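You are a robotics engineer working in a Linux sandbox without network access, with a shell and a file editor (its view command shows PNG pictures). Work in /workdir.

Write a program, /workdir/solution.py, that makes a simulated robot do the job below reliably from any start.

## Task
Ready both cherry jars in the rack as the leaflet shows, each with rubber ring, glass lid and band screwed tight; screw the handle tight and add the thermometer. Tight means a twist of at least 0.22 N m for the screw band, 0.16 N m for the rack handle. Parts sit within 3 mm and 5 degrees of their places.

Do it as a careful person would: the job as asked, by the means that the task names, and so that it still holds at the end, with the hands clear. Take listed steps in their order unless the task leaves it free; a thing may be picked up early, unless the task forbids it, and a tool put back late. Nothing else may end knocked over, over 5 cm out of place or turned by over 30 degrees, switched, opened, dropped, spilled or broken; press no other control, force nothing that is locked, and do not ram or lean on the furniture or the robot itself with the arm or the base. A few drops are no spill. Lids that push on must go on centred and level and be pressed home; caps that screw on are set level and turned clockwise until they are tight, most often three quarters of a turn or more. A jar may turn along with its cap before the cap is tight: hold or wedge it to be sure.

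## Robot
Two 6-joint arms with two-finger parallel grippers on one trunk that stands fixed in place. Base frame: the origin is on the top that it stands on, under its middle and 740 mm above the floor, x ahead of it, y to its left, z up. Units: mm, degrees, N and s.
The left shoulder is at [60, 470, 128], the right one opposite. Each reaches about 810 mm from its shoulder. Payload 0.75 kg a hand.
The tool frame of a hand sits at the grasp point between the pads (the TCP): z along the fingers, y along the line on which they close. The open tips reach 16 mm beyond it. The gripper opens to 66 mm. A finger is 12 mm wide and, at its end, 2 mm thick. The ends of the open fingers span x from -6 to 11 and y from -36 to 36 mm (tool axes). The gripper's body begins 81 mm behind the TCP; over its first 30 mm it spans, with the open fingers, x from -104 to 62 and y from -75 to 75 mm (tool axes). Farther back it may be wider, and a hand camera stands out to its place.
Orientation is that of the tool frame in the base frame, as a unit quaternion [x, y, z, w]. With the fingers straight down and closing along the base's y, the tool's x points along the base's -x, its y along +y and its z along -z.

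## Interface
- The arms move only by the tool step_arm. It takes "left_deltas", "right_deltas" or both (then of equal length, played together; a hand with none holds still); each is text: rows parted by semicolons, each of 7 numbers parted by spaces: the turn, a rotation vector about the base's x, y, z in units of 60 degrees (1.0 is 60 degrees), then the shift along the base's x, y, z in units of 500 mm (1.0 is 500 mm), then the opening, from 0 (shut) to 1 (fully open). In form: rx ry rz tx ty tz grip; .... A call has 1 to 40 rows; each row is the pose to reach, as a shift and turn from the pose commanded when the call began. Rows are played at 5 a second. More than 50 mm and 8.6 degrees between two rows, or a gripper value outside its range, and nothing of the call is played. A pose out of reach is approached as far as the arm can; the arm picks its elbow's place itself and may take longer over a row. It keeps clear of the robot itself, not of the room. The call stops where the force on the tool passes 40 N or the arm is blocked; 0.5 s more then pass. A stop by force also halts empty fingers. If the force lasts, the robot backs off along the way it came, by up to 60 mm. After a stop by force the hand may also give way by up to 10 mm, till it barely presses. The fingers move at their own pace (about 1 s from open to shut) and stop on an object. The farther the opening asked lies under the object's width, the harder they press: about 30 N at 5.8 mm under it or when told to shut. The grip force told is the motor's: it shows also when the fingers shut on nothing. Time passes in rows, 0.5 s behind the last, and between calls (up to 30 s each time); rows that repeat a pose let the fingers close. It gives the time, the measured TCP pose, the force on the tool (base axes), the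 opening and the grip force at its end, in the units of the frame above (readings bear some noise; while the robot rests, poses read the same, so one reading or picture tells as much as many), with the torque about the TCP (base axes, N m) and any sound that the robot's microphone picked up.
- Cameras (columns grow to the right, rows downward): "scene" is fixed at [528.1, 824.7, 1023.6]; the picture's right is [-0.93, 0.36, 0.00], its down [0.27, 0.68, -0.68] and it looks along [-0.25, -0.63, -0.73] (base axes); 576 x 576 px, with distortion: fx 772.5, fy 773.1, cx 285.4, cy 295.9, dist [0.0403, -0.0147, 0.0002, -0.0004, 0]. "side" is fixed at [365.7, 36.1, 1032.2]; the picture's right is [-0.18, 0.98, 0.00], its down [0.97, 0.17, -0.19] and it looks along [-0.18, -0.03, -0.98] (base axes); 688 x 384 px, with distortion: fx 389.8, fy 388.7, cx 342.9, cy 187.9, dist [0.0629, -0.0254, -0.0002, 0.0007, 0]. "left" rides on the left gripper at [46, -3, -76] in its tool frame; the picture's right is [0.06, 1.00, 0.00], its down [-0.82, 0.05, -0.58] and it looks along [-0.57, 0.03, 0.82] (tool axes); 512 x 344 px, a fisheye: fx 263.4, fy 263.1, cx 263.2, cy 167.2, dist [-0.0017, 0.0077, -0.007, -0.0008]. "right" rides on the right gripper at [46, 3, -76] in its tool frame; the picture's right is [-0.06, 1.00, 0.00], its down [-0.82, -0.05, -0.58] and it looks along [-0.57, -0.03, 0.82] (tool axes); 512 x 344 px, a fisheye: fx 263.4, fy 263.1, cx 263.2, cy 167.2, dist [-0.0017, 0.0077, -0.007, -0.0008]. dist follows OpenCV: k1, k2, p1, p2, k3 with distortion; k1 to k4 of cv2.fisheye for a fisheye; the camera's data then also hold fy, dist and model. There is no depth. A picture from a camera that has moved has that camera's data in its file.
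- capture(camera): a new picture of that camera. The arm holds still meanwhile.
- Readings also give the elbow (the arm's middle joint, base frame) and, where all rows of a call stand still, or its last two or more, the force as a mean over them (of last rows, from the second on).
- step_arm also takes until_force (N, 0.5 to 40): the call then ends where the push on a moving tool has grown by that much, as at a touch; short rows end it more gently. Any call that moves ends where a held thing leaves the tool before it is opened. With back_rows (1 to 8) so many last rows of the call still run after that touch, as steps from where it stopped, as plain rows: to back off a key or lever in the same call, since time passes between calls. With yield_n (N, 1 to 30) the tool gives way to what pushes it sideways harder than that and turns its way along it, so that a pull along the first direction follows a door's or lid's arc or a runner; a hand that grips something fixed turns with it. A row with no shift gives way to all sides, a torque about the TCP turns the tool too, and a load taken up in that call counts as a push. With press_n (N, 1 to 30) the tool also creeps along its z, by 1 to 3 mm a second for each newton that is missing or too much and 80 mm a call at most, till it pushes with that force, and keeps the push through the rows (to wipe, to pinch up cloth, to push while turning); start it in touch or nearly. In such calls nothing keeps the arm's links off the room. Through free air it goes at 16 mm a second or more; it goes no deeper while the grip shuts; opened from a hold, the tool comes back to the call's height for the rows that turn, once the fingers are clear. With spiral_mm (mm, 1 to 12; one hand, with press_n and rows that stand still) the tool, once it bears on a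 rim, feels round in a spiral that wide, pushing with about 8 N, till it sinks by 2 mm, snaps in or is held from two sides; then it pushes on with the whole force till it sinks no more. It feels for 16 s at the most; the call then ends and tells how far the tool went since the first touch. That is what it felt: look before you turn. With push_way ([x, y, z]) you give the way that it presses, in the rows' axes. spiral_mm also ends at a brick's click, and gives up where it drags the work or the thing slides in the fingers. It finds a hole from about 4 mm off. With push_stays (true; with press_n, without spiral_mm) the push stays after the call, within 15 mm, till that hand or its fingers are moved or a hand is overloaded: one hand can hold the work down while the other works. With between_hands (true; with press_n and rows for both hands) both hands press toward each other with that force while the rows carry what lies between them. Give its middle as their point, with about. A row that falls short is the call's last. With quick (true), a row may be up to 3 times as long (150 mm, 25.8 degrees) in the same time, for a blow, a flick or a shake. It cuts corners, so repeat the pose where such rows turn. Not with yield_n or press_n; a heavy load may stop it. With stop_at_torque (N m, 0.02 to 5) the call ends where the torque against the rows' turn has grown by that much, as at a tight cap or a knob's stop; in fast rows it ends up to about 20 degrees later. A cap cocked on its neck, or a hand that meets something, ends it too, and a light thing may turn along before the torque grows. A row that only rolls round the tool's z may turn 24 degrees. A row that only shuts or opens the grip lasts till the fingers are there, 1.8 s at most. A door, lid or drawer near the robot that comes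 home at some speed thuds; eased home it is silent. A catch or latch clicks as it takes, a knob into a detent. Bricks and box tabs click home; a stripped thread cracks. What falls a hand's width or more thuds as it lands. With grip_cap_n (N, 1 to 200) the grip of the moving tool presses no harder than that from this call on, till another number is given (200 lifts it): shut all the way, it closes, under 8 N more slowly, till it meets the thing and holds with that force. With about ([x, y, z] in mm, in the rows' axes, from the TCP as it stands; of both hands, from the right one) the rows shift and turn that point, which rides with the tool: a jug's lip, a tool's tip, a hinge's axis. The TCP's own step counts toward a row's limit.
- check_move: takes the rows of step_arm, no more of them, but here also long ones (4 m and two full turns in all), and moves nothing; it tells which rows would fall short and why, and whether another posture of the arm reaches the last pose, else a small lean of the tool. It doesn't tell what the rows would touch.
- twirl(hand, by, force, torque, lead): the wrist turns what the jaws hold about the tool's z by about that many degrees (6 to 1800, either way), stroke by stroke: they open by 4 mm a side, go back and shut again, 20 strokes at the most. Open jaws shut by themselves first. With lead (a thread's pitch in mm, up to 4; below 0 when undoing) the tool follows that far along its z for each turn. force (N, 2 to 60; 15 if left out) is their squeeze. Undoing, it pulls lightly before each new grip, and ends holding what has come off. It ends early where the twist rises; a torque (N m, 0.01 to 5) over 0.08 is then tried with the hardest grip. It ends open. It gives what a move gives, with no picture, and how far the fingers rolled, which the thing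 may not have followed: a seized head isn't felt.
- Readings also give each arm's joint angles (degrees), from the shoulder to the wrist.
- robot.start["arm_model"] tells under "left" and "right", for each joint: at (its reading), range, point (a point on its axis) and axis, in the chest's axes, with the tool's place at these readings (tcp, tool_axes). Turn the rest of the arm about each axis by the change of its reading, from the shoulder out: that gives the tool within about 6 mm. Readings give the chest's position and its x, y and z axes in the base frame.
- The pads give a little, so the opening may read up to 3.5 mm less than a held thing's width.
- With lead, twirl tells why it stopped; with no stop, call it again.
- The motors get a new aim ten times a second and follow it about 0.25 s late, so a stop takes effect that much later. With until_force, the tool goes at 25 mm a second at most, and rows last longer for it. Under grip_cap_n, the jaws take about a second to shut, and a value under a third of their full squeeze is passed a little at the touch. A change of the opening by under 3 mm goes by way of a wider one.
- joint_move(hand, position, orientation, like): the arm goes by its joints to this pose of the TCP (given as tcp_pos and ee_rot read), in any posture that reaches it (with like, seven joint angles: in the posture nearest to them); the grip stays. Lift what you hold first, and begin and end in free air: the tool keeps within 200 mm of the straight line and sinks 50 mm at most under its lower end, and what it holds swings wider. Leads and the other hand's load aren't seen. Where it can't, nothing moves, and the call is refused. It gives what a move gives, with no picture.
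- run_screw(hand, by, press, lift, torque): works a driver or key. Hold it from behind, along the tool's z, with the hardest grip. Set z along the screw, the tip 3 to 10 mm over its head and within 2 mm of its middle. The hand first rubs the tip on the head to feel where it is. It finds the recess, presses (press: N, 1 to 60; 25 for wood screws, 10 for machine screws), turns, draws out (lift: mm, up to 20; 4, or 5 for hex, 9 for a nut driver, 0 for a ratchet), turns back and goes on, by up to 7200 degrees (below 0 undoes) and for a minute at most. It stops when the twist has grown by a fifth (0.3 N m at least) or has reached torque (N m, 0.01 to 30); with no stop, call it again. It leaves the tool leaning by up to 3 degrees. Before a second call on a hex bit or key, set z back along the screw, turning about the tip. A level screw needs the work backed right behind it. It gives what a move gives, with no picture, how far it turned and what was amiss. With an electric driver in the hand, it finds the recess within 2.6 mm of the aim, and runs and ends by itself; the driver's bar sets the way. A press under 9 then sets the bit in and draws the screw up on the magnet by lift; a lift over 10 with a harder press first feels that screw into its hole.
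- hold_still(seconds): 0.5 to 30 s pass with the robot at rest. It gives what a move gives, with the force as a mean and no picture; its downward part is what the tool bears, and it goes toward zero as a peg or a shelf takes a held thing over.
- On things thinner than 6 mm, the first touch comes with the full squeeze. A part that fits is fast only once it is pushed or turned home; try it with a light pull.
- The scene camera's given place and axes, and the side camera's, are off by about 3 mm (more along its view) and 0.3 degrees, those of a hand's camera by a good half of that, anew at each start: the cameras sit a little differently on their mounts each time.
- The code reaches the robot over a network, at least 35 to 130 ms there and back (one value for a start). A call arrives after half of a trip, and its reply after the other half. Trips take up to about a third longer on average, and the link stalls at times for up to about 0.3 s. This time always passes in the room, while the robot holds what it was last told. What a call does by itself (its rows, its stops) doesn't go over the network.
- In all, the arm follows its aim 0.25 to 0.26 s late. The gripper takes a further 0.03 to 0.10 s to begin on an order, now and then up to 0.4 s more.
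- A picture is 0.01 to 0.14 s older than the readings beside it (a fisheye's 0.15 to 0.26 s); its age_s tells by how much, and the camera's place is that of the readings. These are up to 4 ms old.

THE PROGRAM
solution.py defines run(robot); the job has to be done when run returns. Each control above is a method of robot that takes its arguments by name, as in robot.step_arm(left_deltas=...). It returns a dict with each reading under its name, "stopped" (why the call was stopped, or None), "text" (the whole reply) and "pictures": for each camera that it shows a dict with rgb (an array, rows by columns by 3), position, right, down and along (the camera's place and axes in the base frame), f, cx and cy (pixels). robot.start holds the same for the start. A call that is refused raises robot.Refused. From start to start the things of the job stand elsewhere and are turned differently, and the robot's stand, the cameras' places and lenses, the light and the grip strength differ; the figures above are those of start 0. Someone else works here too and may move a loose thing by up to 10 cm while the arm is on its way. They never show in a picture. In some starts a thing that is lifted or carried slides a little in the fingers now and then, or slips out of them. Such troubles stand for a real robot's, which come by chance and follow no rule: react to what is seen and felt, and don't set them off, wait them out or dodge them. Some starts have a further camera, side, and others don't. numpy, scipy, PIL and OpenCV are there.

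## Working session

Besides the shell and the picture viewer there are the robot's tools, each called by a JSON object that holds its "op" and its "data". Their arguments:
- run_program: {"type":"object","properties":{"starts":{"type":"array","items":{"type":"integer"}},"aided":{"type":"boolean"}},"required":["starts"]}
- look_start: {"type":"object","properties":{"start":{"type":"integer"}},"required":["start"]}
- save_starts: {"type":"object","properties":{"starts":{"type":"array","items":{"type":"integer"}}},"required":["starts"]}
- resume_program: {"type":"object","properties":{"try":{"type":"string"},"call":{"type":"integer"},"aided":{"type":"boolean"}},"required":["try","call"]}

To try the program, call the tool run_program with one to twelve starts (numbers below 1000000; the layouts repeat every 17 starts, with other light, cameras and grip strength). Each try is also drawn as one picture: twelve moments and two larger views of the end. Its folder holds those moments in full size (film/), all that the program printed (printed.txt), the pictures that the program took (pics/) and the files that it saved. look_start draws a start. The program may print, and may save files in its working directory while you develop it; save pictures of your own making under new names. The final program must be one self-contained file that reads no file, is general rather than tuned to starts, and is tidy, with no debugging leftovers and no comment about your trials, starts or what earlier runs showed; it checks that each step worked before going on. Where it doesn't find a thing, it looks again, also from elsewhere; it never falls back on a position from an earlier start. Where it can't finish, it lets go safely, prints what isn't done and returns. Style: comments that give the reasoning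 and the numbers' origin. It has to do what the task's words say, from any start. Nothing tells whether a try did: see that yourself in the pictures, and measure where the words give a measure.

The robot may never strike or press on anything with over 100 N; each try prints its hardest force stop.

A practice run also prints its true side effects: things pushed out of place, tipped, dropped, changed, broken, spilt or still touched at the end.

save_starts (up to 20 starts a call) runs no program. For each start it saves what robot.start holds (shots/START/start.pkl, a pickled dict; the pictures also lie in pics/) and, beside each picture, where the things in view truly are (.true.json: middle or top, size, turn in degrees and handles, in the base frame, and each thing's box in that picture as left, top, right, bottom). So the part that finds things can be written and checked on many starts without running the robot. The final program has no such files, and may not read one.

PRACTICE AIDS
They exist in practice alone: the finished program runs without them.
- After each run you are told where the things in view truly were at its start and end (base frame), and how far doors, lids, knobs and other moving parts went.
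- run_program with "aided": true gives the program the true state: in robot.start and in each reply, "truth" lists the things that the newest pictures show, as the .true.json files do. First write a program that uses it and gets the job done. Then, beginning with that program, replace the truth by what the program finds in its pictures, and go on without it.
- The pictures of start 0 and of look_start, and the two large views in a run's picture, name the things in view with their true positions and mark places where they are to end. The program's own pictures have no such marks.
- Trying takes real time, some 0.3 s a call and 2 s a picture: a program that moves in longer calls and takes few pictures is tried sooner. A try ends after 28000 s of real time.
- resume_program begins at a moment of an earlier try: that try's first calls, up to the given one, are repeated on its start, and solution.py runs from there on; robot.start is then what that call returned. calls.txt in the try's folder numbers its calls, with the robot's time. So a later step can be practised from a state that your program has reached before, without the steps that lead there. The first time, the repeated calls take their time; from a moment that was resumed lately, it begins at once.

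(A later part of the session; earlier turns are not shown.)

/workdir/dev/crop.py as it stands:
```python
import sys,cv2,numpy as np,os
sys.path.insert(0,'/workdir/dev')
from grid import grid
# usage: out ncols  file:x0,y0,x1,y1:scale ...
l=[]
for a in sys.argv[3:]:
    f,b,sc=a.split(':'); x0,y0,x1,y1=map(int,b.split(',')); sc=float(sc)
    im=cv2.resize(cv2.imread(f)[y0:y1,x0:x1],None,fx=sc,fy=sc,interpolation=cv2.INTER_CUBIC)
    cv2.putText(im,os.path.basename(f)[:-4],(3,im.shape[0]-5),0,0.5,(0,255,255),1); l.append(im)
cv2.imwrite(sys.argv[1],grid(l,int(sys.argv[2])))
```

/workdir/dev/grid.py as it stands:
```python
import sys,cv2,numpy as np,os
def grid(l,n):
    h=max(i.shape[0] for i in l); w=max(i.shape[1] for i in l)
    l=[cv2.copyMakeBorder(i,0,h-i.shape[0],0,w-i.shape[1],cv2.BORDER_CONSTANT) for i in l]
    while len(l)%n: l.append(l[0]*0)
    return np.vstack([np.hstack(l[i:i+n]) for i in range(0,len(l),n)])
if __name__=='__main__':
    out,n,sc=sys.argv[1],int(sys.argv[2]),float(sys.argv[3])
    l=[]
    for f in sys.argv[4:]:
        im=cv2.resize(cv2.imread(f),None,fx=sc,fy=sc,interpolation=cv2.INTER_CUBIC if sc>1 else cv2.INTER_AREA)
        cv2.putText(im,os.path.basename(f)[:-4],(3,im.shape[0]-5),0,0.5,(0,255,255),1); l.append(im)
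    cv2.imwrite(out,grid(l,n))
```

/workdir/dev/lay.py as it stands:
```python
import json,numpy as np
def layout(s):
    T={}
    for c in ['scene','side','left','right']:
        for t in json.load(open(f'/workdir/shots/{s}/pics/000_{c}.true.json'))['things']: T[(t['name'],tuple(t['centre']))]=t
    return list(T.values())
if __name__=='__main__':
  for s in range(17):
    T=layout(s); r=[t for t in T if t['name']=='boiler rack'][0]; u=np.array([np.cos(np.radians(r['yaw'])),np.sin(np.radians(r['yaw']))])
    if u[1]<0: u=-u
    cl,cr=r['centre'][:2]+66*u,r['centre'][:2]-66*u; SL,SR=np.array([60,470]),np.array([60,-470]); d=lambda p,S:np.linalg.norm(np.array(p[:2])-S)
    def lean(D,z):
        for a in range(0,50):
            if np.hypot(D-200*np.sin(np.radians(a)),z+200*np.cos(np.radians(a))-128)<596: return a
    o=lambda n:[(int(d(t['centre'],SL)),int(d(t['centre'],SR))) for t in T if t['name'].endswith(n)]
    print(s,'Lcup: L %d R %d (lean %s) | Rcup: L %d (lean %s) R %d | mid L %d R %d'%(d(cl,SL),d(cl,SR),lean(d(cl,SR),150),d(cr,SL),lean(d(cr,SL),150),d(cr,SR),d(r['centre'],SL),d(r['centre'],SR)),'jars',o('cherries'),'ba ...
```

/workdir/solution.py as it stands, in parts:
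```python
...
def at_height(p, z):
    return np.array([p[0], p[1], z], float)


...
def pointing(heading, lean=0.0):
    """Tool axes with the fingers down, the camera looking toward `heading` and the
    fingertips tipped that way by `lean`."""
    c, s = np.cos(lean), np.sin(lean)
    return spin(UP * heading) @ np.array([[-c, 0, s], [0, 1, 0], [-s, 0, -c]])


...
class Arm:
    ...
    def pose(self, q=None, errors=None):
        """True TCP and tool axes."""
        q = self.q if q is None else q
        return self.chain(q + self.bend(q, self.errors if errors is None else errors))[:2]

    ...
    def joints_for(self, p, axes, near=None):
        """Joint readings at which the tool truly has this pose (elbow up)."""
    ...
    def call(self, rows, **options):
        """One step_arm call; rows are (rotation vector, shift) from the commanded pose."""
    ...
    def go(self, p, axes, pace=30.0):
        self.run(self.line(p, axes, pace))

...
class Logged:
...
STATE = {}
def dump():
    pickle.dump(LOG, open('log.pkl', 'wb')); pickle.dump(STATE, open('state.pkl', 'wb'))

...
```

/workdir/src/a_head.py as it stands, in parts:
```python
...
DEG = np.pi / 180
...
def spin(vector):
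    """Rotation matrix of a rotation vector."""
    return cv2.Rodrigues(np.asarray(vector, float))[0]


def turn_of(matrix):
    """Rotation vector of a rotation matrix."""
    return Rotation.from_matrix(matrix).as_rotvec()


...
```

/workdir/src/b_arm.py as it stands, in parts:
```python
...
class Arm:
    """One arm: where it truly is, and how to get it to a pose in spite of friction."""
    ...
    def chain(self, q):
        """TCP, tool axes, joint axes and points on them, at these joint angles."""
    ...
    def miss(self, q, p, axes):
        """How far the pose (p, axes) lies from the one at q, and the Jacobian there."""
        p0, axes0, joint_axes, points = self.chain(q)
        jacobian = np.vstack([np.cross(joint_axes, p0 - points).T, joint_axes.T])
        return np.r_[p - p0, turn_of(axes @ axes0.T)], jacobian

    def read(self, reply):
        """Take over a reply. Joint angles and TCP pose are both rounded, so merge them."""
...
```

```bash
cd /workdir && cat dev/kin.py dev/plot.py dev/fake.py; cat > dev/fr.py <<'EOF'
import sys, pickle, numpy as np
sys.path.insert(0,'/workdir')
src=''.join(open('/workdir/src/%s.py'%n).read() for n in ['a_head','b_arm','c_view','d_calib'])
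exec(src)
np.set_printoptions(precision=2, suppress=True, linewidth=220)
class R: pass
def series(run, side):
    LOG=pickle.load(open('/workdir/runs/%s/log.pkl'%run,'rb'))
    r=R(); r.start=LOG[0][2]
    arm=Arm(r,side)
    p,a=arm.chain(arm.q)[:2]
    out=[]
    qc=arm.q.copy()
    for i,(n,k,o) in enumerate(LOG):
        if n=='step_arm' and side+'_deltas' in k:
            rows=np.array([[float(v) for v in row.split()] for row in k[side+'_deltas'].split(';')])
            qs=[]
            for row in rows:
                pp=p+row[3:6]*500; aa=spin(row[:3]*60*DEG)@a
                for _ in range(20):
                    e,J=arm.miss(qc,pp,aa); qc=qc+np.linalg.solve(J,e)
                qs.append(qc.copy())
            p,a=pp,aa
            arm.read(o)
            out.append(('move',i,np.array(qs),arm.q.copy(),o['t'],o))
        elif n=='capture' and k['camera']==side:
            pic=o['pictures'][side]
            out.append(('pic',i,pic,arm.q.copy(),None,o))
    return arm,out
if __name__=='__main__':
    arm,out=series(sys.argv[1],sys.argv[2])
    pc=pq=None
    for kind,i,qs,q,t,o in out:
        if not int(sys.argv[3])<=i<=int(sys.argv[4]):
            if kind=='move': pc,pq=qs[-1],q
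            continue
        if kind=='move':
            if pc is not None: print(i,len(qs),'t',t,'dcmd',(qs[-1]-pc)/DEG,'dq',(q-pq)/DEG,'cmd-q',(qs[-1]-q)/DEG)
            pc,pq=qs[-1],q
        else:
            p,a=arm.chain(q)[:2]
            ax=np.array([qs['right'],qs['down'],qs['along']]).T
            print(i,'pic',np.array(qs['position'])-(p+a@arm.mount), turn_of(ax@(a@arm.mount_axes).T)/DEG, qs.get('age_s'))
EOF
python3 dev/fr.py 005_start2 left 0 150
```

```text
import numpy as np
from scipy.spatial.transform import Rotation as Rot
def rodr(a,t):
    K=np.array([[0,-a[2],a[1]],[a[2],0,-a[0]],[-a[1],a[0],0]]); return np.eye(3)+np.sin(t)*K+(1-np.cos(t))*K@K
IDX=[0,1,3,4,5,6]
class Kin:
    def __init__(s,m,chest=(0,0,128)):
        s.at=np.radians(np.array(m['at'])[IDX]); s.ax=np.array(m['axis'])[IDX]; s.ax/=np.linalg.norm(s.ax,axis=1)[:,None]
        s.pt=np.array(m['point'])[IDX]+chest; s.tcp=np.array(m['tcp'])+chest
        u,_,vt=np.linalg.svd(np.array(m['tool_axes']).T); s.R0=u@vt
    def fk(s,q):
        R=np.eye(3); t=np.zeros(3); A=[];P=[]
        for a,p,d in zip(s.ax,s.pt,q-s.at):
            A.append(R@a); P.append(R@p+t); r=rodr(a,d); t=t+R@(p-r@p); R=R@r
        return R@s.tcp+t,R@s.R0,np.array(A),np.array(P)
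    def jac(s,q):
        p,R,A,P=s.fk(q); return np.vstack([np.cross(A,p-P).T,A.T])
    def ik(s,p,R,q):
        q=q.copy()
        for _ in range(20):
            p0,R0,A,P=s.fk(q); e=np.r_[p-p0,Rot.from_matrix(R@R0.T).as_rotvec()]
            d=np.linalg.solve(np.vstack([np.cross(A,p0-P).T,A.T]),e); q+=d
            if abs(d).max()<1e-7: break
        return q
import numpy as np, cv2
COL=[(200,80,0),(0,0,220),(0,150,0),(150,0,150),(0,140,220),(80,80,80)]
def panel(series,w=1400,h=170,title='',lines=True):
    im=np.full((h,w,3),255,np.uint8)
    ss=[(np.arange(len(s)),np.array(s)) if not isinstance(s,tuple) else (np.array(s[0]),np.array(s[1])) for s in series]
    X=np.hstack([s[0] for s in ss]);Y=np.hstack([s[1] for s in ss]); x0,x1,y0,y1=X.min(),X.max()+1e-9,np.nanmin(Y),np.nanmax(Y)+1e-9
    f=lambda x,y:(int(45+(x-x0)/(x1-x0)*(w-55)),int(h-14-(y-y0)/(y1-y0)*(h-24)))
    for y in np.linspace(y0,y1,5): cv2.line(im,f(x0,y),f(x1,y),(225,225,225)); cv2.putText(im,'%.3g'%y,(0,f(x0,y)[1]+4),0,.36,(0,0,0))
    for x in np.linspace(x0,x1,6)[:-1]: cv2.putText(im,'%.3g'%x,(f(x,y0)[0],h-1),0,.36,(0,0,0))
    if y0<0<y1: cv2.line(im,f(x0,0),f(x1,0),(150,150,150))
    for (x,y),c in zip(ss,COL*3):
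        P=[f(a,b) for a,b in zip(x,y) if np.isfinite(b)]
        for p in P: cv2.circle(im,p,2,c,-1)
        if lines: cv2.polylines(im,[np.int32(P)],False,c,1,cv2.LINE_AA)
    cv2.putText(im,title,(55,12),0,.45,(0,0,0)); return im
# dry run: ideal arm, start pictures only; catches coding errors and row limits
import sys,pickle,json,numpy as np
sys.path.insert(0,'/workdir'); sys.path.insert(0,'/workdir/dev')
import solution as S
from lay import layout
from scipy.spatial.transform import Rotation as Rot
class Fake:
    class Refused(Exception): pass
    def __init__(s,n):
        s.start=pickle.load(open(f'shots/{n}/start.pkl','rb')); s.start['truth']=layout(n); s.st={k:v for k,v in s.start.items() if k not in('pictures','text')}; s.arm={h:S.Arm(s,h) for h in('left','right')}; s.n=0; s.rows=0
    def step_arm(s,**k):
        s.n+=1
        for h,a in s.arm.items():
            if h+'_deltas' not in k: continue
            p0,R0=a.pose(); pp,RR=p0,R0; rows=k[h+'_deltas'].split(';'); assert len(rows)<=40; s.rows+=len(rows)
            for r in rows:
                v=np.array(r.split(),float); p=p0+v[3:6]*500; R=S.spin(v[:3]*60*S.DEG)@R0
                assert np.linalg.norm(p-pp)<50 and np.linalg.norm(S.turn_of(R@RR.T))<8.6*S.DEG; pp,RR=p,R
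                qc=a.joints_for(p,R,a.q); a.q=qc; a.qr=np.clip(getattr(a,'qr',qc),qc-S.PLAY,qc+S.PLAY)
            pr,Rr=a.pose(a.qr); q=np.insert(a.qr,2,0)/S.DEG
            s.st.update({h+'_tcp_pos':pr,h+'_ee_rot':Rot.from_matrix(Rr).as_quat(),h+'_joint angles':q,h+'_opening':v[6]*66})
        return dict(s.st)
    def capture(s,camera): return dict(pictures=s.start['pictures'],stopped=None)
if __name__=='__main__':
    S.dump=lambda:None
    f=Fake(int(sys.argv[1])); S.run(f); print(f.n,f.rows)
3 14 t 8.8 dcmd [ 53.91  21.69 -16.04  -0.89  -9.82   7.  ] dq [ 53.78  19.41 -13.32  -0.67 -10.97   6.9 ] cmd-q [ 0.75  1.07 -0.97 -1.11 -0.33  0.55]
4 pic [-0.89  0.72  0.13] [ 0.03  0.01 -0.12] 0.253
5 8 t 11.2 dcmd [ -4.43  30.34 -37.     0.61  11.26 -53.32] dq [ -4.05  31.98 -39.31   0.61  12.97 -52.81] cmd-q [ 0.37 -0.57  1.34 -1.11 -2.04  0.04]
6 2 t 12.2 dcmd [  0.9   -3.86  11.61  -0.9  -10.16   1.01] dq [ 0.56 -1.65 10.77 -0.72 -9.46  0.11] cmd-q [ 0.71 -2.79  2.18 -1.29 -2.73  0.95]
7 pic [-0.21  1.41 -0.  ] [ 0.08 -0.02 -0.02] 0.237
8 5 t 13.9 dcmd [ -5.32   3.23   3.15  11.74  -6.51 -31.21] dq [ -4.81   0.86   3.41  10.99  -6.31 -30.11] cmd-q [ 0.21 -0.42  1.91 -0.54 -2.93 -0.15]
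9 pic [-0.2   0.83  0.27] [-0.06 -0.01 -0.05] 0.249
10 7 t 16.0 dcmd [  1.89 -17.04  25.32  -5.04 -20.    50.72] dq [  1.31 -15.89  26.43  -3.8  -21.25  48.79] cmd-q [ 0.79 -1.57  0.81 -1.78 -1.68  1.78]
11 pic [-0.33  1.59 -0.04] [ 0.11 -0.02  0.07] 0.252
12 7 t 18.2 dcmd [  6.13  19.57 -32.72  -7.64  32.75  33.46] dq [  6.35  17.02 -30.6   -8.36  30.75  34.52] cmd-q [ 0.57  0.98 -1.3  -1.05  0.31  0.72]
13 pic [-0.43  0.64  0.46] [ 0.19 -0.06  0.13] 0.263
14 7 t 20.3 dcmd [  6.64 -19.57  32.93  -8.26 -31.73  35.63] dq [  6.84 -17.56  31.37  -8.23 -30.8   35.3 ] cmd-q [ 0.37 -1.03  0.25 -1.08 -0.62  1.05]
15 pic [-0.37  1.49  0.27] [ 0.02 -0.01  0.05] 0.253
16 7 t 22.5 dcmd [  0.35  18.48 -28.12  -0.77  22.5   47.55] dq [  0.94  16.12 -25.91  -2.38  21.06  48.58] cmd-q [-0.22  1.33 -1.96  0.52  0.82  0.02]
17 pic [-0.21  1.03  0.38] [ 0.04 -0.    0.1 ] 0.23
18 5 t 24.3 dcmd [ -5.67  -3.4   -3.7   12.21   6.29 -31.42] dq [ -5.55  -0.8   -4.34  12.36   6.45 -31.01] cmd-q [-0.33 -1.27 -1.32  0.37  0.67 -0.39]
19 pic [0.1  1.32 0.75] [-0.04  0.13 -0.11] 0.235
20 2 t 25.5 dcmd [ 0.    2.91 -9.82  0.    8.91  0.03] dq [-0.26  0.6  -9.41  0.42  8.5  -0.27] cmd-q [-0.07  1.05 -1.73 -0.05  1.07 -0.09]
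21 12 t 28.5 dcmd [-13.1  -47.8   56.5   -0.92 -10.07 -73.76] dq [-13.67 -45.55  53.23   0.01  -7.51 -74.23] cmd-q [ 0.51 -1.2   1.54 -0.98 -1.48  0.38]
22 pic [-0.08  1.57  0.07] [ 0.11 -0.   -0.01] 0.239
23 1 t 30.0 dcmd [-0.03  2.07 -3.96  0.02  3.33 -0.06] dq [-0.5   0.37 -2.61  0.28  2.59 -0.41] cmd-q [ 0.97  0.5   0.18 -1.24 -0.74  0.73]
24 11 t 33.0 dcmd [-40.4   -8.34   3.54  -2.58   2.77  12.97] dq [-40.3   -6.85   2.23  -2.89   2.9   12.32] cmd-q [ 0.87 -0.99  1.5  -0.93 -0.87  1.39]
47 10 t 62.8 dcmd [ 39.55   4.54   2.87  -6.31   8.32 -22.13] dq [ 39.47   3.28   2.7   -6.23   8.64 -21.06] cmd-q [ 0.96  0.27  1.67 -1.01 -1.2   0.33]
48 pic [-0.58  0.9   0.28] [ 0.08 -0.11 -0.11] 0.251
49 5 t 64.5 dcmd [  8.04  16.76 -16.98   1.82  -0.65   8.36] dq [  8.14  16.99 -15.97   1.73  -0.31   7.85] cmd-q [ 0.86  0.04  0.66 -0.91 -1.54  0.85]
50 pic [-0.77  0.57  0.49] [ 0.07 -0.05 -0.03] 0.233
51 5 t 66.2 dcmd [  4.4   18.81 -23.77   0.78   5.74   4.29] dq [  4.47  18.68 -23.64   0.76   5.12   4.48] cmd-q [ 0.8   0.17  0.53 -0.88 -0.91  0.65]
52 pic [-0.25  0.79  0.04] [ 0.07 -0.03  0.04] 0.255
53 8 t 68.6 dcmd [ 15.55 -31.85  34.84   4.17  -3.83  16.52] dq [ 15.32 -30.6   33.6    3.98  -3.44  16.15] cmd-q [ 1.03 -1.08  1.77 -0.69 -1.3   1.02]
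54 pic [-0.52  1.8   0.36] [ 0.13 -0.05 -0.02] 0.256
55 10 t 71.3 dcmd [-40.1   16.85 -14.71  -9.61  -4.32 -40.92] dq [-39.43  15.53 -13.6   -9.12  -3.79 -40.01] cmd-q [ 0.35  0.24  0.66 -1.17 -1.83  0.11]
56 pic [0.36 1.39 0.43] [ 0.04 -0.03 -0.  ] 0.261
57 9 t 73.8 dcmd [  6.72  30.59 -42.01   9.08   0.4   40.09] dq [  6.59  30.51 -40.98   8.68  -0.81  39.82] cmd-q [ 0.49  0.33 -0.37 -0.77 -0.62  0.38]
58 6 t 75.6 dcmd [ -0.73  -0.59  26.02   0.73 -25.13   0.43] dq [ -0.3   -1.06  25.71   0.58 -25.18   0.37] cmd-q [ 0.05  0.8  -0.06 -0.62 -0.57  0.44]
59 1 t 76.5 dcmd [-0.04  0.75 -2.11  0.16  0.63 -0.42] dq [-0.16  0.75 -0.95  0.41 -0.15 -0.22] cmd-q [ 0.16  0.8  -1.22 -0.87  0.21  0.23]
60 1 t 77.4 dcmd [ 0.51  0.   -0.14 -0.65  0.35 -0.02] dq [ 0.13  0.02 -0.25 -0.36  0.44 -0.05] cmd-q [ 0.55  0.78 -1.11 -1.16  0.12  0.26]
61 pic [-0.34  1.34  1.02] [ 0.16  0.05 -0.02] 0.254
62 2 t 78.5 dcmd [ 0.    2.47  5.86  0.46 -7.74  0.15] dq [ 0.04  2.1   5.27  0.06 -7.41 -0.13] cmd-q [ 0.51  1.15 -0.53 -0.76 -0.21  0.54]
63 1 t 79.3 dcmd [-0.41  0.5  -1.62  0.    0.61 -0.01] dq [-0.14  0.72 -0.76  0.15  0.19 -0.27] cmd-q [ 0.24  0.93 -1.39 -0.91  0.2   0.8 ]
64 1 t 80.1 dcmd [ 0.49 -2.21  1.14 -0.41 -0.   -0.  ] dq [ 0.24 -0.01  0.19 -0.23  0.19 -0.03] cmd-q [ 0.49 -1.27 -0.44 -1.08  0.01  0.82]
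65 1 t 81.0 dcmd [-0.54 -0.22 -0.02  0.51 -0.46  0.43] dq [-0.31 -0.03  0.09  0.3   0.05  0.32] cmd-q [ 0.25 -1.45 -0.55 -0.87 -0.5   0.94]
66 1 t 81.8 dcmd [ 0.55 -0.17 -1.04 -0.58 -0.28 -0.01] dq [ 0.13 -0.41  0.02  0.01 -0.6   0.11] cmd-q [ 0.67 -1.21 -1.61 -1.46 -0.18  0.82]
67 1 t 82.6 dcmd [-0.01  2.15 -0.07 -0.15  0.76 -0.03] dq [ 0.1   0.   -0.31 -0.41  0.28 -0.01] cmd-q [ 0.56  0.93 -1.37 -1.2   0.3   0.79]
68 1 t 83.4 dcmd [-0.37  0.17  1.2   0.64  0.    0.02] dq [-0.11 -0.    0.46  0.46  0.16  0.07] cmd-q [ 0.31  1.1  -0.63 -1.02  0.15  0.74]
69 1 t 84.2 dcmd [ 0.42  0.25 -1.31 -0.64 -0.41 -0.01] dq [ 0.16  0.41 -0.87 -0.47  0.12 -0.05] cmd-q [ 0.57  0.93 -1.07 -1.2  -0.39  0.78]
70 1 t 85.0 dcmd [-0.52 -2.19  1.57  0.62 -0.24  0.03] dq [-0.17  0.04  0.39  0.2  -0.03 -0.02] cmd-q [ 0.22 -1.31  0.11 -0.77 -0.6   0.83]
71 pic [-0.48  1.48  0.07] [0.17 0.06 0.04] 0.258
72 1 t 86.0 dcmd [ 0.44  2.97  1.36  0.   -2.33  0.03] dq [ 0.14  0.55  1.75  0.12 -2.34  0.11] cmd-q [ 0.52  1.12 -0.28 -0.89 -0.59  0.75]
73 1 t 86.8 dcmd [-0.49  0.24 -1.45 -0.37 -0.01  0.  ] dq [-0.25  0.3  -0.35 -0.03 -0.55 -0.09] cmd-q [ 0.28  1.06 -1.38 -1.23 -0.05  0.84]
74 1 t 87.6 dcmd [ 0.55 -2.04 -0.12 -0.01  0.55 -0.01] dq [ 0.19  0.01 -0.15 -0.08  0.06 -0.01] cmd-q [ 0.63 -0.99 -1.36 -1.16  0.44  0.85]
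75 1 t 88.4 dcmd [-0.43 -0.11  1.08  0.02  0.51 -0.01] dq [-0.1   0.   -0.04 -0.09  0.96 -0.11] cmd-q [ 0.3  -1.11 -0.24 -1.06 -0.02  0.95]
76 1 t 89.2 dcmd [ 0.46 -0.09  0.1   0.38 -0.91  0.02] dq [ 0.21 -0.06  0.2   0.34 -0.4   0.11] cmd-q [ 0.55 -1.13 -0.34 -1.02 -0.53  0.86]
77 1 t 90.1 dcmd [-0.54  0.02 -1.11 -0.63 -0.01 -0.  ] dq [-0.28 -0.   -0.68 -0.39 -0.03 -0.01] cmd-q [ 0.29 -1.11 -0.76 -1.26 -0.51  0.87]
78 1 t 90.9 dcmd [ 0.54 -0.01  1.58  0.57  0.01 -0.  ] dq [ 0.3  -0.06  0.61  0.25 -0.15  0.1 ] cmd-q [ 0.53 -1.06  0.21 -0.95 -0.35  0.77]
79 1 t 91.8 dcmd [-0.56  0.    0.   -0.49  0.37 -0.01] dq [-0.36  0.    0.42 -0.04  0.01 -0.21] cmd-q [ 0.33 -1.06 -0.2  -1.4   0.02  0.97]
80 1 t 92.6 dcmd [ 0.59  0.01 -1.03 -0.01  0.11 -0.  ] dq [ 0.36 -0.   -0.3  -0.18  0.4   0.12] cmd-q [ 0.56 -1.05 -0.93 -1.23 -0.28  0.85]
81 pic [-0.36  1.06  1.02] [ 0.06 -0.03 -0.03] 0.259
82 9 t 95.2 dcmd [ -0.    -1.31 -31.46   0.07  34.88  -0.68] dq [  0.13  -3.02 -31.25  -0.21  34.12  -0.11] cmd-q [ 0.43  0.66 -1.14 -0.95  0.47  0.28]
83 6 t 97.0 dcmd [-12.22 -22.51  30.61   0.41 -10.06   0.29] dq [-12.16 -19.85  27.92   0.39  -8.54  -0.  ] cmd-q [ 0.37 -2.    1.55 -0.93 -1.06  0.57]
84 6 t 98.8 dcmd [  0.51   5.56  21.81  -0.07 -25.37   0.51] dq [  0.41   2.41  22.97  -0.08 -25.34   0.41] cmd-q [ 0.47  1.16  0.4  -0.92 -1.08  0.68]
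85 1 t 99.6 dcmd [-0.7   1.14 -2.21  0.   -0.01 -0.4 ] dq [-0.59  1.21 -1.04  0.2  -0.08 -0.69] cmd-q [ 0.36  1.08 -0.77 -1.12 -1.02  0.96]
86 1 t 100.4 dcmd [ 0.69 -2.06 -0.16 -0.48  0.46 -0.01] dq [ 0.53  0.06 -0.5  -0.5   0.15  0.17] cmd-q [ 0.53 -1.04 -0.43 -1.09 -0.71  0.79]
87 1 t 101.2 dcmd [-0.62 -0.14  1.31  0.74  0.01  0.  ] dq [-0.6  -0.27  0.57  0.59  0.05 -0.37] cmd-q [ 0.5  -0.92  0.32 -0.95 -0.74  1.17]
88 1 t 102.0 dcmd [ 0.75  2.13 -1.25 -0.68 -0.44  0.69] dq [ 0.39  0.21 -0.4  -0.26 -0.18  0.49] cmd-q [ 0.87  1.01 -0.54 -1.36 -1.01  1.36]
89 1 t 103.0 dcmd [ 0.01 -2.08  1.15 -0.    0.54  0.  ] dq [ 0.06  0.04 -0.01 -0.23  0.1   0.08] cmd-q [ 0.82 -1.11  0.62 -1.13 -0.57  1.28]
90 1 t 103.8 dcmd [-0.41 -0.12  0.16  0.4   0.    0.01] dq [-0.06 -0.06  0.26  0.    0.14  0.05] cmd-q [ 0.47 -1.18  0.53 -0.74 -0.7   1.24]
91 1 t 104.6 dcmd [-0.   -0.06 -1.09  0.2  -0.45  0.01] dq [-0.01 -0.15  0.07  0.31 -0.22  0.18] cmd-q [ 0.48 -1.08 -0.63 -0.85 -0.94  1.08]
92 1 t 105.4 dcmd [-0.02  2.07 -0.15 -0.45  0.54 -0.44] dq [-0.03 -0.   -0.04 -0.13 -0.03 -0.41] cmd-q [ 0.49  0.99 -0.74 -1.17 -0.37  1.05]
93 pic [-0.16  1.22  0.58] [0.03 0.03 0.04] 0.236
94 2 t 106.6 dcmd [ 0.    3.68  5.21 -0.06 -8.19  0.16] dq [-0.03  3.36  4.54 -0.08 -7.93 -0.  ] cmd-q [ 0.52  1.3  -0.06 -1.15 -0.63  1.22]
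95 1 t 107.4 dcmd [ 0.37  0.36 -1.5   0.44  0.73 -0.02] dq [ 0.15  0.53 -0.52  0.39  0.22  0.02] cmd-q [ 0.74  1.13 -1.04 -1.1  -0.12  1.18]
96 1 t 108.2 dcmd [-0.49 -2.15  0.01 -0.69  0.05  0.01] dq [-0.17 -0.02 -0.19 -0.58  0.17  0.  ] cmd-q [ 0.42 -1.   -0.85 -1.2  -0.24  1.19]
97 1 t 109.0 dcmd [ 0.47 -0.17  1.03  0.71 -0.53  0.02] dq [ 0.21 -0.29  0.17  0.51 -0.26 -0.01] cmd-q [ 0.67 -0.89  0.01 -1.   -0.51  1.22]
98 1 t 109.8 dcmd [-0.55  2.1   0.06 -0.56  0.63 -0.03] dq [-0.21 -0.02  0.38 -0.29  0.28  0.1 ] cmd-q [ 0.34  1.24 -0.32 -1.27 -0.15  1.09]
99 1 t 110.5 dcmd [ 0.45  0.17 -1.34  0.47 -0.57  0.02] dq [ 0.2   0.14 -0.49  0.04 -0.01  0.08] cmd-q [ 0.6   1.27 -1.16 -0.84 -0.71  1.03]
100 1 t 111.3 dcmd [-0.52 -0.01  1.17  0.01 -0.09  0.01] dq [-0.3   0.04  0.32  0.36 -0.47  0.05] cmd-q [ 0.37  1.22 -0.32 -1.19 -0.33  0.99]
101 1 t 112.1 dcmd [ 0.55  0.01 -1.16 -0.39  0.81 -0.03] dq [ 0.07  0.09 -0.23 -0.02  0.46 -0.01] cmd-q [ 0.85  1.14 -1.25 -1.56  0.01  0.96]
102 pic [-0.44  0.99  0.99] [ 0.06  0.   -0.04] 0.251
103 1 t 113.1 dcmd [ 0.09  1.31  2.14 -0.31 -2.87  0.06] dq [ 0.28  1.14  1.12 -0.65 -2.19 -0.04] cmd-q [ 0.66  1.31 -0.23 -1.21 -0.67  1.06]
104 1 t 113.9 dcmd [-0.58  0.07 -0.01  0.76 -0.25  0.02] dq [-0.18  0.05  0.2   0.42 -0.45  0.03] cmd-q [ 0.26  1.32 -0.43 -0.88 -0.47  1.05]
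105 1 t 114.8 dcmd [-0.    0.01 -1.01  0.    0.64 -0.02] dq [-0.07  0.23 -0.44  0.22  0.52  0.09] cmd-q [ 0.33  1.1  -1.   -1.09 -0.35  0.95]
106 1 t 115.6 dcmd [ 0.39 -1.99  1.26 -0.48 -0.78  0.03] dq [ 0.17  0.    0.4  -0.41 -0.61 -0.11] cmd-q [ 0.55 -0.89 -0.14 -1.16 -0.52  1.08]
107 1 t 116.4 dcmd [-0.51 -0.21 -1.17  0.54  0.73 -0.  ] dq [-0.35 -0.1  -0.42  0.43  0.56 -0.09] cmd-q [ 0.39 -1.01 -0.89 -1.05 -0.34  1.16]
108 1 t 117.2 dcmd [ 0.63 -0.14  1.28 -0.69 -0.7   0.  ] dq [ 0.29 -0.12  0.19 -0.42 -0.27  0.  ] cmd-q [ 0.73 -1.02  0.2  -1.32 -0.78  1.17]
109 1 t 118.0 dcmd [-0.45 -0.    0.07  0.53  0.    0.01] dq [-0.23 -0.02  0.19  0.51 -0.12  0.  ] cmd-q [ 0.52 -1.    0.08 -1.29 -0.66  1.17]
110 pic [-0.32  1.09  0.54] [0.   0.01 0.04] 0.243
111 9 t 120.5 dcmd [ -0.01  -6.93 -26.58   0.25  34.66  -0.86] dq [ -0.03  -8.76 -25.98  -0.01  34.21  -0.21] cmd-q [ 0.53  0.83 -0.52 -1.04 -0.2   0.52]
112 12 t 123.5 dcmd [ 45.59 -49.28  42.61  -0.82   5.55   0.66] dq [ 45.   -47.74  40.35  -0.93   6.32   0.39] cmd-q [ 1.12 -0.7   1.74 -0.92 -0.98  0.79]
113 2 t 124.5 dcmd [-1.04  2.51  1.34  1.   -1.39 -0.07] dq [-0.51  1.17  1.35  0.89 -0.68  0.11] cmd-q [ 0.59  0.64  1.73 -0.82 -1.69  0.6 ]
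114 1 t 125.3 dcmd [ 0.02 -2.81  0.11 -0.77 -0.21  0.09] dq [-0.18 -1.54  0.19 -0.38 -0.55 -0.21] cmd-q [ 0.79 -0.63  1.64 -1.2  -1.35  0.91]
115 1 t 126.1 dcmd [ 0.43  2.81 -1.16  0.04  0.75 -0.1 ] dq [ 0.41  1.3  -0.05 -0.25  0.16  0.21] cmd-q [ 0.8   0.88  0.53 -0.91 -0.76  0.6 ]
116 1 t 126.9 dcmd [-0.64 -2.56 -0.06  0.43  0.18  0.04] dq [-0.55 -1.   -0.24  0.43  0.47 -0.2 ] cmd-q [ 0.72 -0.68  0.72 -0.91 -1.04  0.84]
117 1 t 127.9 dcmd [ 0.57  2.57  1.1  -0.47 -0.77 -0.06] dq [-0.05  1.07  0.23 -0.24 -0.48 -0.4 ] cmd-q [ 1.34  0.82  1.6  -1.15 -1.34  1.18]
118 1 t 128.8 dcmd [ 0.43 -2.65 -1.03  0.45  0.64  0.5 ] dq [ 0.61 -1.3   0.05  0.02 -0.03  0.51] cmd-q [ 1.16 -0.54  0.51 -0.72 -0.67  1.17]
119 1 t 129.6 dcmd [-0.78  2.77 -0.17  0.14  0.18 -0.08] dq [-0.61  1.29 -0.09  0.28  0.39  0.12] cmd-q [ 0.99  0.95  0.44 -0.86 -0.88  0.97]
120 1 t 130.4 dcmd [ 0.82 -2.63  0.05 -0.65 -0.61 -0.47] dq [ 0.49 -1.29 -0.02 -0.46 -0.19 -0.54] cmd-q [ 1.33 -0.39  0.51 -1.05 -1.3   1.04]
121 pic [-0.57  1.17  0.75] [-0.09 -0.08 -0.14] 0.249
122 3 t 131.7 dcmd [-0.66  2.47  9.69  0.75 -8.48  0.02] dq [-0.27  0.91  8.62  0.44 -8.03 -0.  ] cmd-q [ 0.93  1.16  1.57 -0.74 -1.75  1.06]
123 1 t 132.5 dcmd [ 0.59 -2.86  0.36 -0.62 -0.28  0.11] dq [-0.1  -1.61  0.63 -0.07 -0.44 -0.29] cmd-q [ 1.63 -0.09  1.3  -1.28 -1.59  1.46]
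124 1 t 133.3 dcmd [ 0.08  2.84 -1.37 -0.03  0.6   0.5 ] dq [ 1.1   1.4  -0.21 -0.51 -0.03  0.99] cmd-q [ 0.6   1.34  0.13 -0.8  -0.96  0.98]
125 1 t 134.1 dcmd [-1.25 -2.64 -0.07  0.81  0.15 -0.83] dq [-1.03 -1.08 -0.21  0.62  0.29 -0.47] cmd-q [ 0.39 -0.22  0.27 -0.6  -1.1   0.62]
126 1 t 134.9 dcmd [ 0.48  2.57  1.03 -0.56 -0.58 -0.03] dq [-0.06  0.87 -0.01 -0.11 -0.01 -0.32] cmd-q [ 0.92  1.47  1.31 -1.05 -1.67  0.91]
127 1 t 135.8 dcmd [ 0.24 -2.43  0.15 -0.11 -0.11  0.46] dq [-0.02 -0.77  0.09 -0.08  0.02 -0.08] cmd-q [ 1.18 -0.18  1.37 -1.09 -1.81  1.45]
128 1 t 136.7 dcmd [ 0.15  2.45 -0.05  0.03 -0.15  0.35] dq [ 0.33  0.93  0.18 -0.13 -0.48  0.6 ] cmd-q [ 1.    1.33  1.14 -0.93 -1.47  1.21]
129 1 t 137.5 dcmd [-0.45 -2.62 -0.93  0.44  0.79  0.05] dq [-0.49 -1.29  0.02  0.43  0.31 -0.1 ] cmd-q [ 1.03  0.01  0.19 -0.92 -0.99  1.36]
130 1 t 138.3 dcmd [ 0.65  2.81 -0.22 -0.65 -0.   -0.09] dq [ 0.56  1.33 -0.15 -0.44  0.07  0.28] cmd-q [ 1.12  1.49  0.11 -1.12 -1.06  0.98]
131 pic [-0.4   1.23  0.38] [ 0.09 -0.02 -0.03] 0.244
132 1 t 139.3 dcmd [-0.52 -2.46  3.6   0.5  -3.18 -0.46] dq [-0.53 -0.96  2.29  0.17 -2.52 -0.6 ] cmd-q [ 1.14 -0.01  1.42 -0.8  -1.72  1.11]
133 1 t 140.1 dcmd [ 0.63  2.55  0.24  0.06 -0.26 -0.1 ] dq [ 0.3   0.99  0.52  0.15 -0.46 -0.29] cmd-q [ 1.46  1.55  1.15 -0.89 -1.51  1.3 ]
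134 1 t 140.9 dcmd [ 0.09 -2.58 -1.15 -0.51  0.69  0.71] dq [ 0.53 -1.02 -0.47 -0.38  0.43  0.82] cmd-q [ 1.03 -0.01  0.48 -1.02 -1.25  1.2 ]
135 1 t 141.9 dcmd [-0.57  2.61  1.18  0.66 -0.7  -0.8 ] dq [-0.54  1.1   0.43  0.44 -0.29 -0.54] cmd-q [ 0.99  1.51  1.23 -0.8  -1.66  0.94]
136 1 t 142.7 dcmd [ 0.52 -2.67 -1.09 -0.72  0.55  0.09] dq [ 0.6  -0.9  -0.17 -0.43 -0.04  0.11] cmd-q [ 0.9  -0.27  0.3  -1.09 -1.07  0.91]
137 1 t 143.5 dcmd [-0.99  2.36 -0.06  0.61  0.12 -0.05] dq [-0.75  1.02 -0.14  0.38  0.16 -0.08] cmd-q [ 0.67  1.07  0.39 -0.86 -1.11  0.95]
138 1 t 144.3 dcmd [ 0.65 -2.74  1.04 -0.63  0.01  0.07] dq [ 0.13 -1.5   0.12 -0.34  0.04 -0.08] cmd-q [ 1.19 -0.17  1.3  -1.15 -1.14  1.1 ]
139 1 t 145.1 dcmd [-0.02  2.85 -0.06  0.57 -0.48 -0.09] dq [ 0.16  1.28  0.05  0.11 -0.11  0.07] cmd-q [ 1.01  1.39  1.19 -0.69 -1.52  0.94]
140 1 t 145.9 dcmd [-0.44 -2.54  0.04 -0.04  0.01  0.07] dq [-0.49 -1.08  0.05  0.3  -0.13 -0.1 ] cmd-q [ 1.06 -0.07  1.18 -1.02 -1.38  1.11]
141 pic [-0.3   1.21  0.34] [ 0.04 -0.03  0.03] 0.255
142 10 t 148.7 dcmd [ 21.41  -8.85   3.98 -17.25  -2.94  62.48] dq [ 23.08  -9.3    4.02 -18.01  -3.45  63.39] cmd-q [-0.61  0.38  1.14 -0.26 -0.88  0.21]
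143 1 t 149.5 dcmd [-0.86  2.15 -0.05 -0.04 -0.57  0.09] dq [-0.63  0.91  0.06 -0.34 -0.22  0.39] cmd-q [-0.84  1.62  1.04  0.03 -1.23 -0.09]
144 1 t 150.3 dcmd [ 0.4  -2.9  -0.99  0.49  0.53 -0.75] dq [ 0.37 -1.58 -0.03  0.31  0.28 -0.58] cmd-q [-0.8   0.3   0.08  0.22 -0.97 -0.26]
145 1 t 151.0 dcmd [-0.56  2.83 -0.11 -0.06 -0.61  0.12] dq [-0.76  1.46 -0.06  0.02 -0.5  -0.11] cmd-q [-0.61  1.67  0.03  0.14 -1.09 -0.04]
146 1 t 151.8 dcmd [ 0.81 -2.75  0.04  0.03  0.73 -0.06] dq [ 0.65 -1.1  -0.02  0.03  0.22 -0.12] cmd-q [-0.44  0.01  0.09  0.13 -0.57  0.02]
147 1 t 152.6 dcmd [-0.51  2.45 -0.03 -0.04  0.08  0.07] dq [ 0.09  0.71 -0.05 -0.09  0.35  0.42] cmd-q [-1.04  1.76  0.11  0.18 -0.84 -0.34]
148 pic [-0.2   1.07  0.42] [ 0.09  0.04 -0.04] 0.26
149 10 t 155.5 dcmd [-21.46   0.64  -4.54  17.41  12.58 -62.63] dq [-24.2    1.29  -5.01  18.62  12.84 -64.6 ] cmd-q [ 1.7   1.11  0.59 -1.03 -1.11  1.63]
150 1 t 156.3 dcmd [ 2.36 -2.42  1.47 -1.28 -0.61  2.11] dq [ 1.89 -1.14  0.4  -0.95 -0.29  1.61] cmd-q [ 2.16 -0.17  1.65 -1.36 -1.43  2.14]
```

```bash
cd /workdir && P=runs/005_start2/pics && python3 dev/grid.py v/g1.png 3 1 $P/265_right.png $P/275_right.png $P/286_right.png $P/297_right.png $P/307_right.png $P/394_right.png $P/097_left.png $P/165_left.png $P/173_left.png $P/207_left.png $P/218_left.png $P/229_left.png
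```

```text
(no output)
```

View /workdir/v/g1.png

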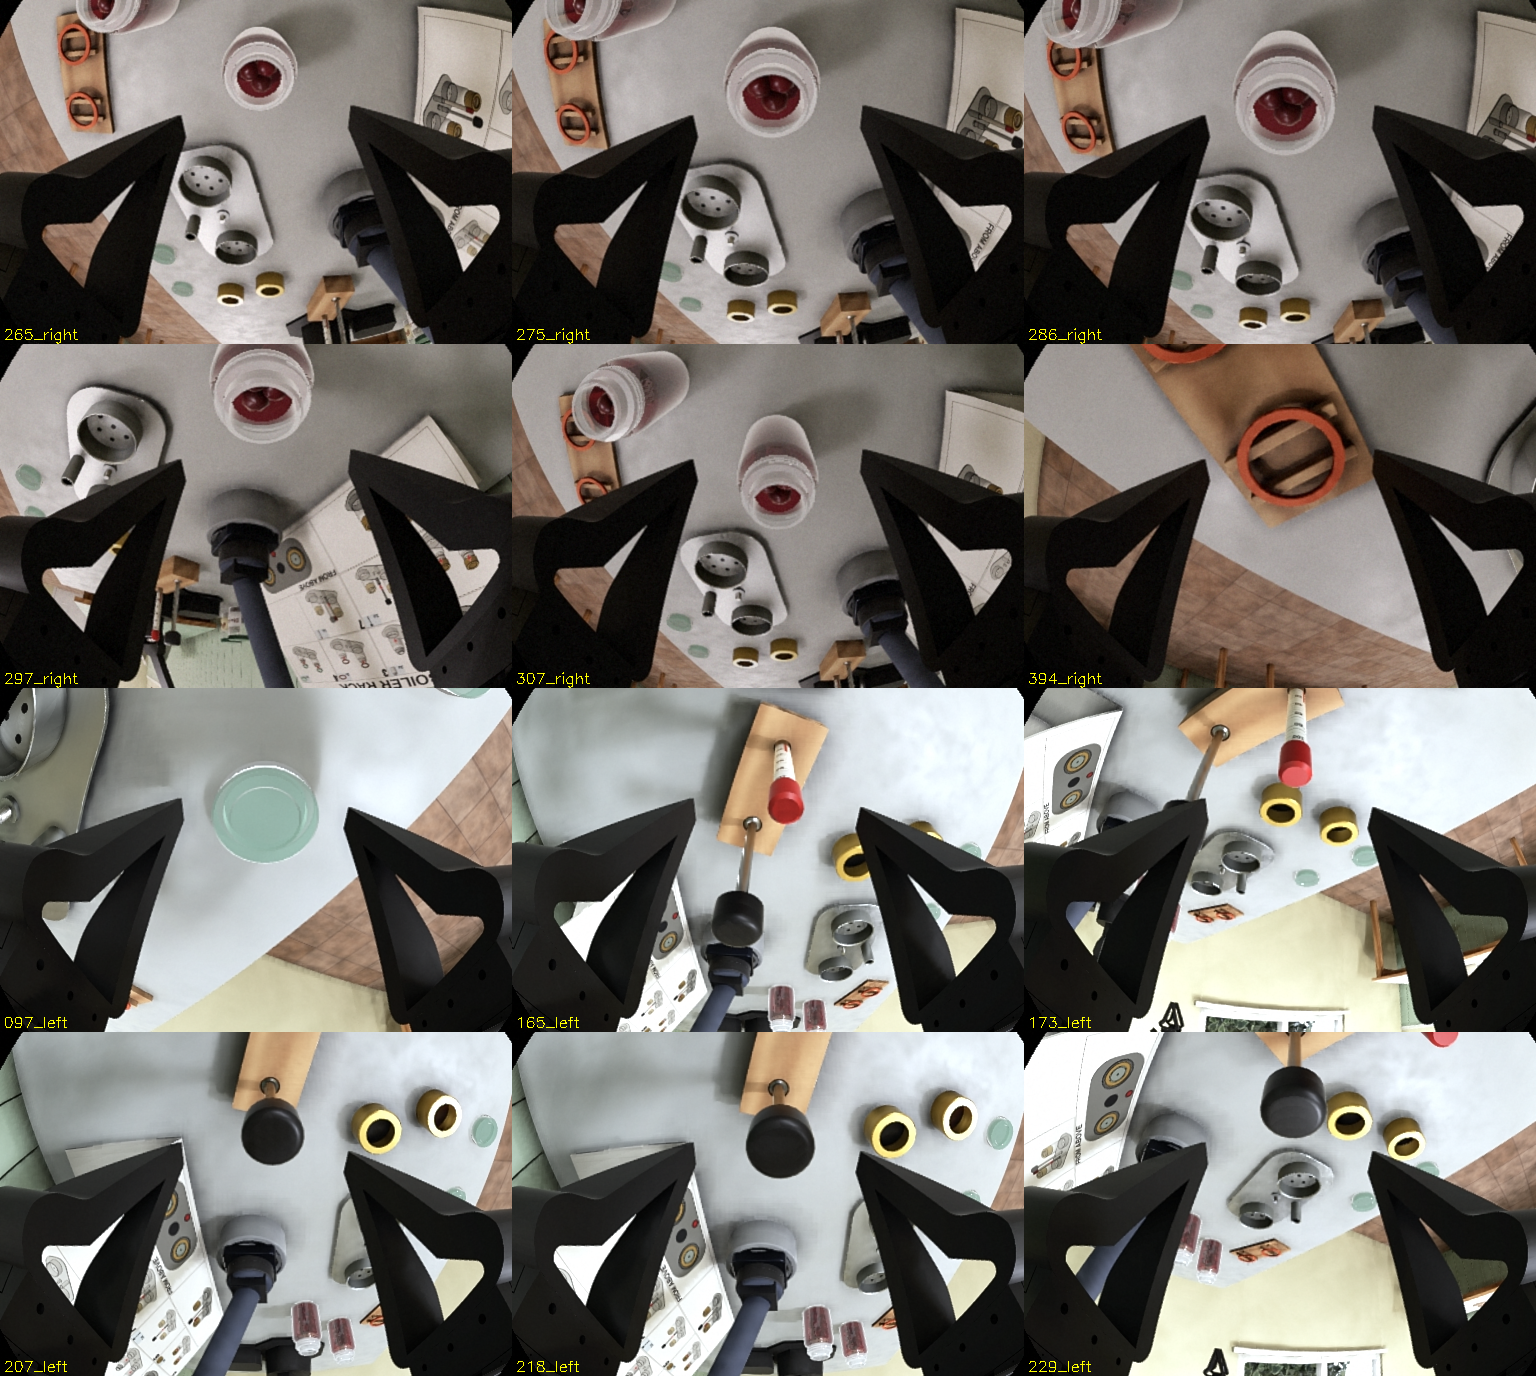

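```bash
cd /workdir && P=runs/005_start2/pics; Q=runs/005_start9/pics && python3 dev/crop.py v/c1.png 3 $P/286_right.png:195,20,325,165:4 $P/307_right.png:205,60,335,205:4 $P/307_right.png:50,0,180,145:4 $Q/102_left.png:195,20,325,165:4 $Q/125_left.png:205,60,335,205:4 $Q/163_left.png:195,20,325,165:4
```

```text
(no output)
```

View /workdir/v/c1.png

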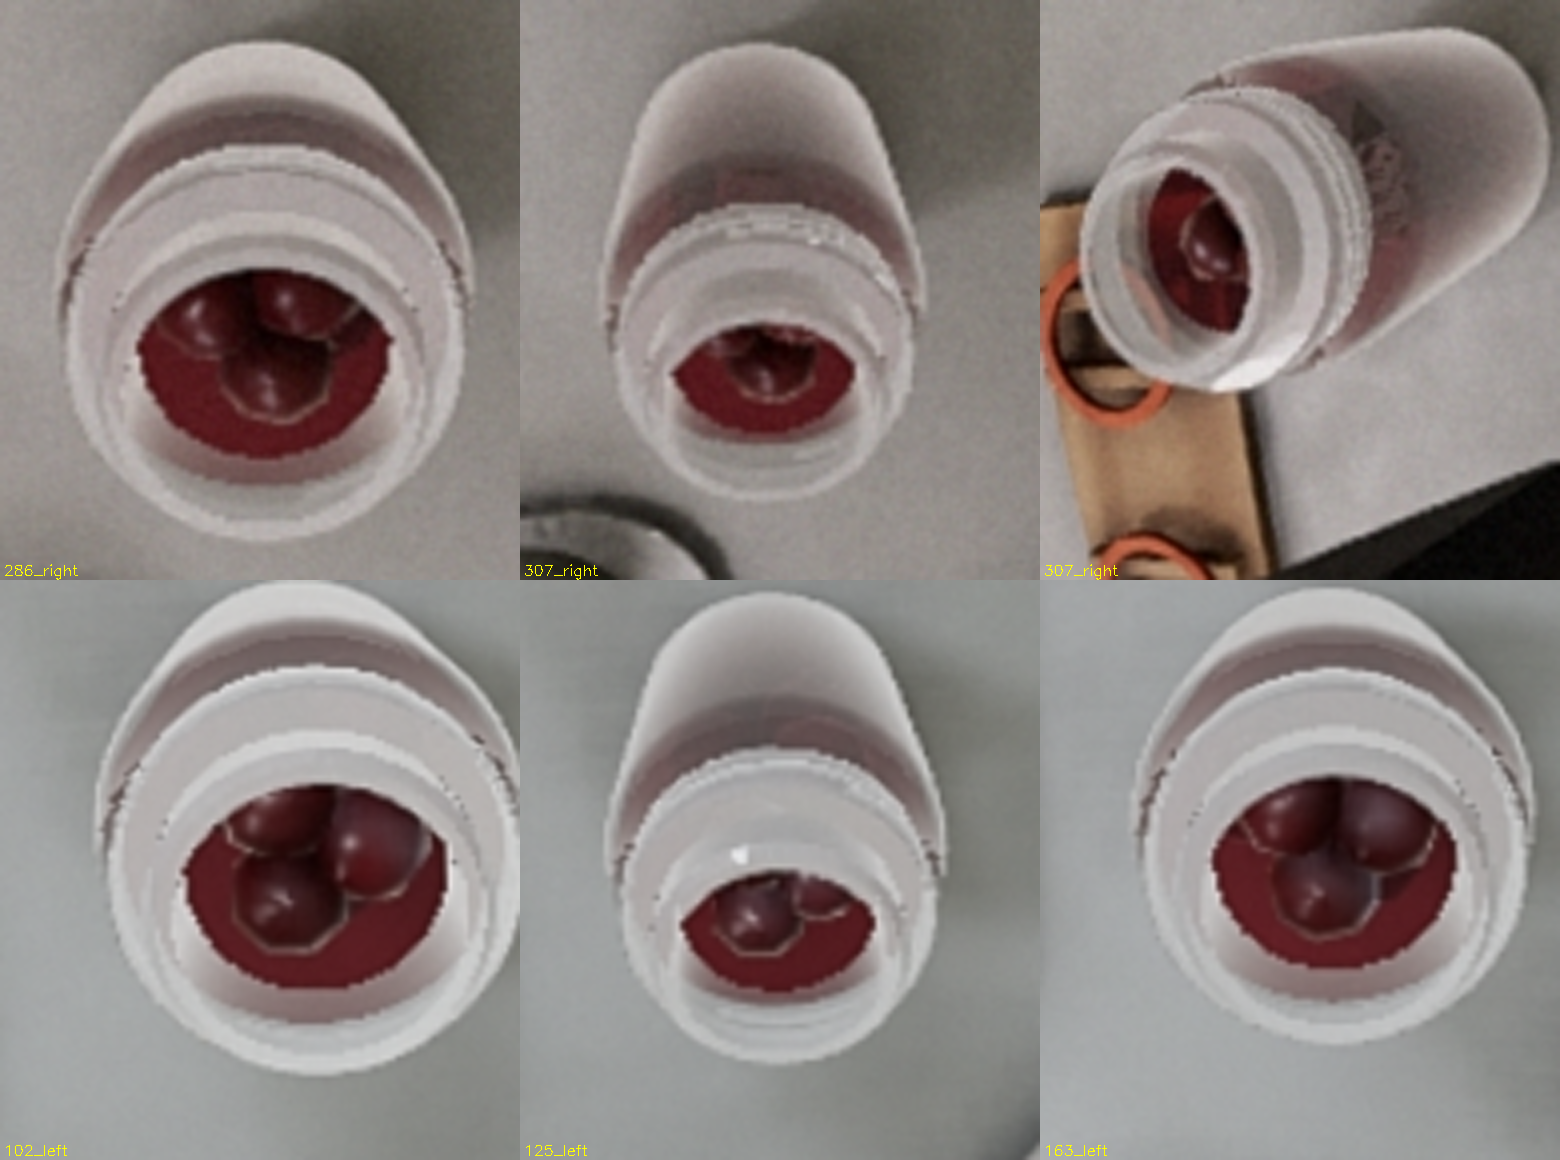

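```bash
cd /workdir && cat > src/x2.py <<'EOF'

def travel(arm, p, axes, top):
    p0, a0 = arm.pose()
    q0, q1 = arm.q, arm.joints_for(at_height(p, max(top, p[2])), axes)
    n = int(max(abs(q1 - q0) / (np.array([4, 4, 5, 7, 7, 7]) * DEG))) + 1
    arm.run(np.linspace(q0, q1, n + 1)[1:])
    if p[2] < top: arm.go(p, axes)

def run(robot):
    robot = Logged(robot)
    try:
        arms = [Arm(robot, 'left'), Arm(robot, 'right')]
        travel(arms[1], np.array([270, -380, 260.]), pointing(30 * DEG), 250)
        arm = arms[0]
        for p, h in [(np.array([190, 0, 150.]), -75), (np.array([230, 260, 200.]), -20)]:
            travel(arm, p, pointing(h * DEG), 240)
            STATE.setdefault('marks', []).append(len(LOG))
            for k in range(5): arm.read(robot.hold_still(seconds=0.5))
            arm.read(robot.hold_still(seconds=5))
            qc = arm.q + arm.lead
            for j, n in [(0, 6), (1, 18), (2, 10), (3, 6), (4, 8), (5, 4)]:
                for s in [1] * n + [-1] * (2 * n) + [1] * n:
                    d = np.zeros(6); d[j] = s * 0.12 * DEG
                    p0, a0 = arm.chain(qc)[:2]; qc = qc + d; p1, a1 = arm.chain(qc)[:2]
                    arm.call([(turn_of(a1 @ a0.T), p1 - p0)] * 3)
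    except Exception:
        traceback.print_exc()
    finally:
        dump()
EOF
cat src/{a_head,b_arm,c_view,d_calib,dev_log,x2}.py > solution.py
```

```text
(no output)
```

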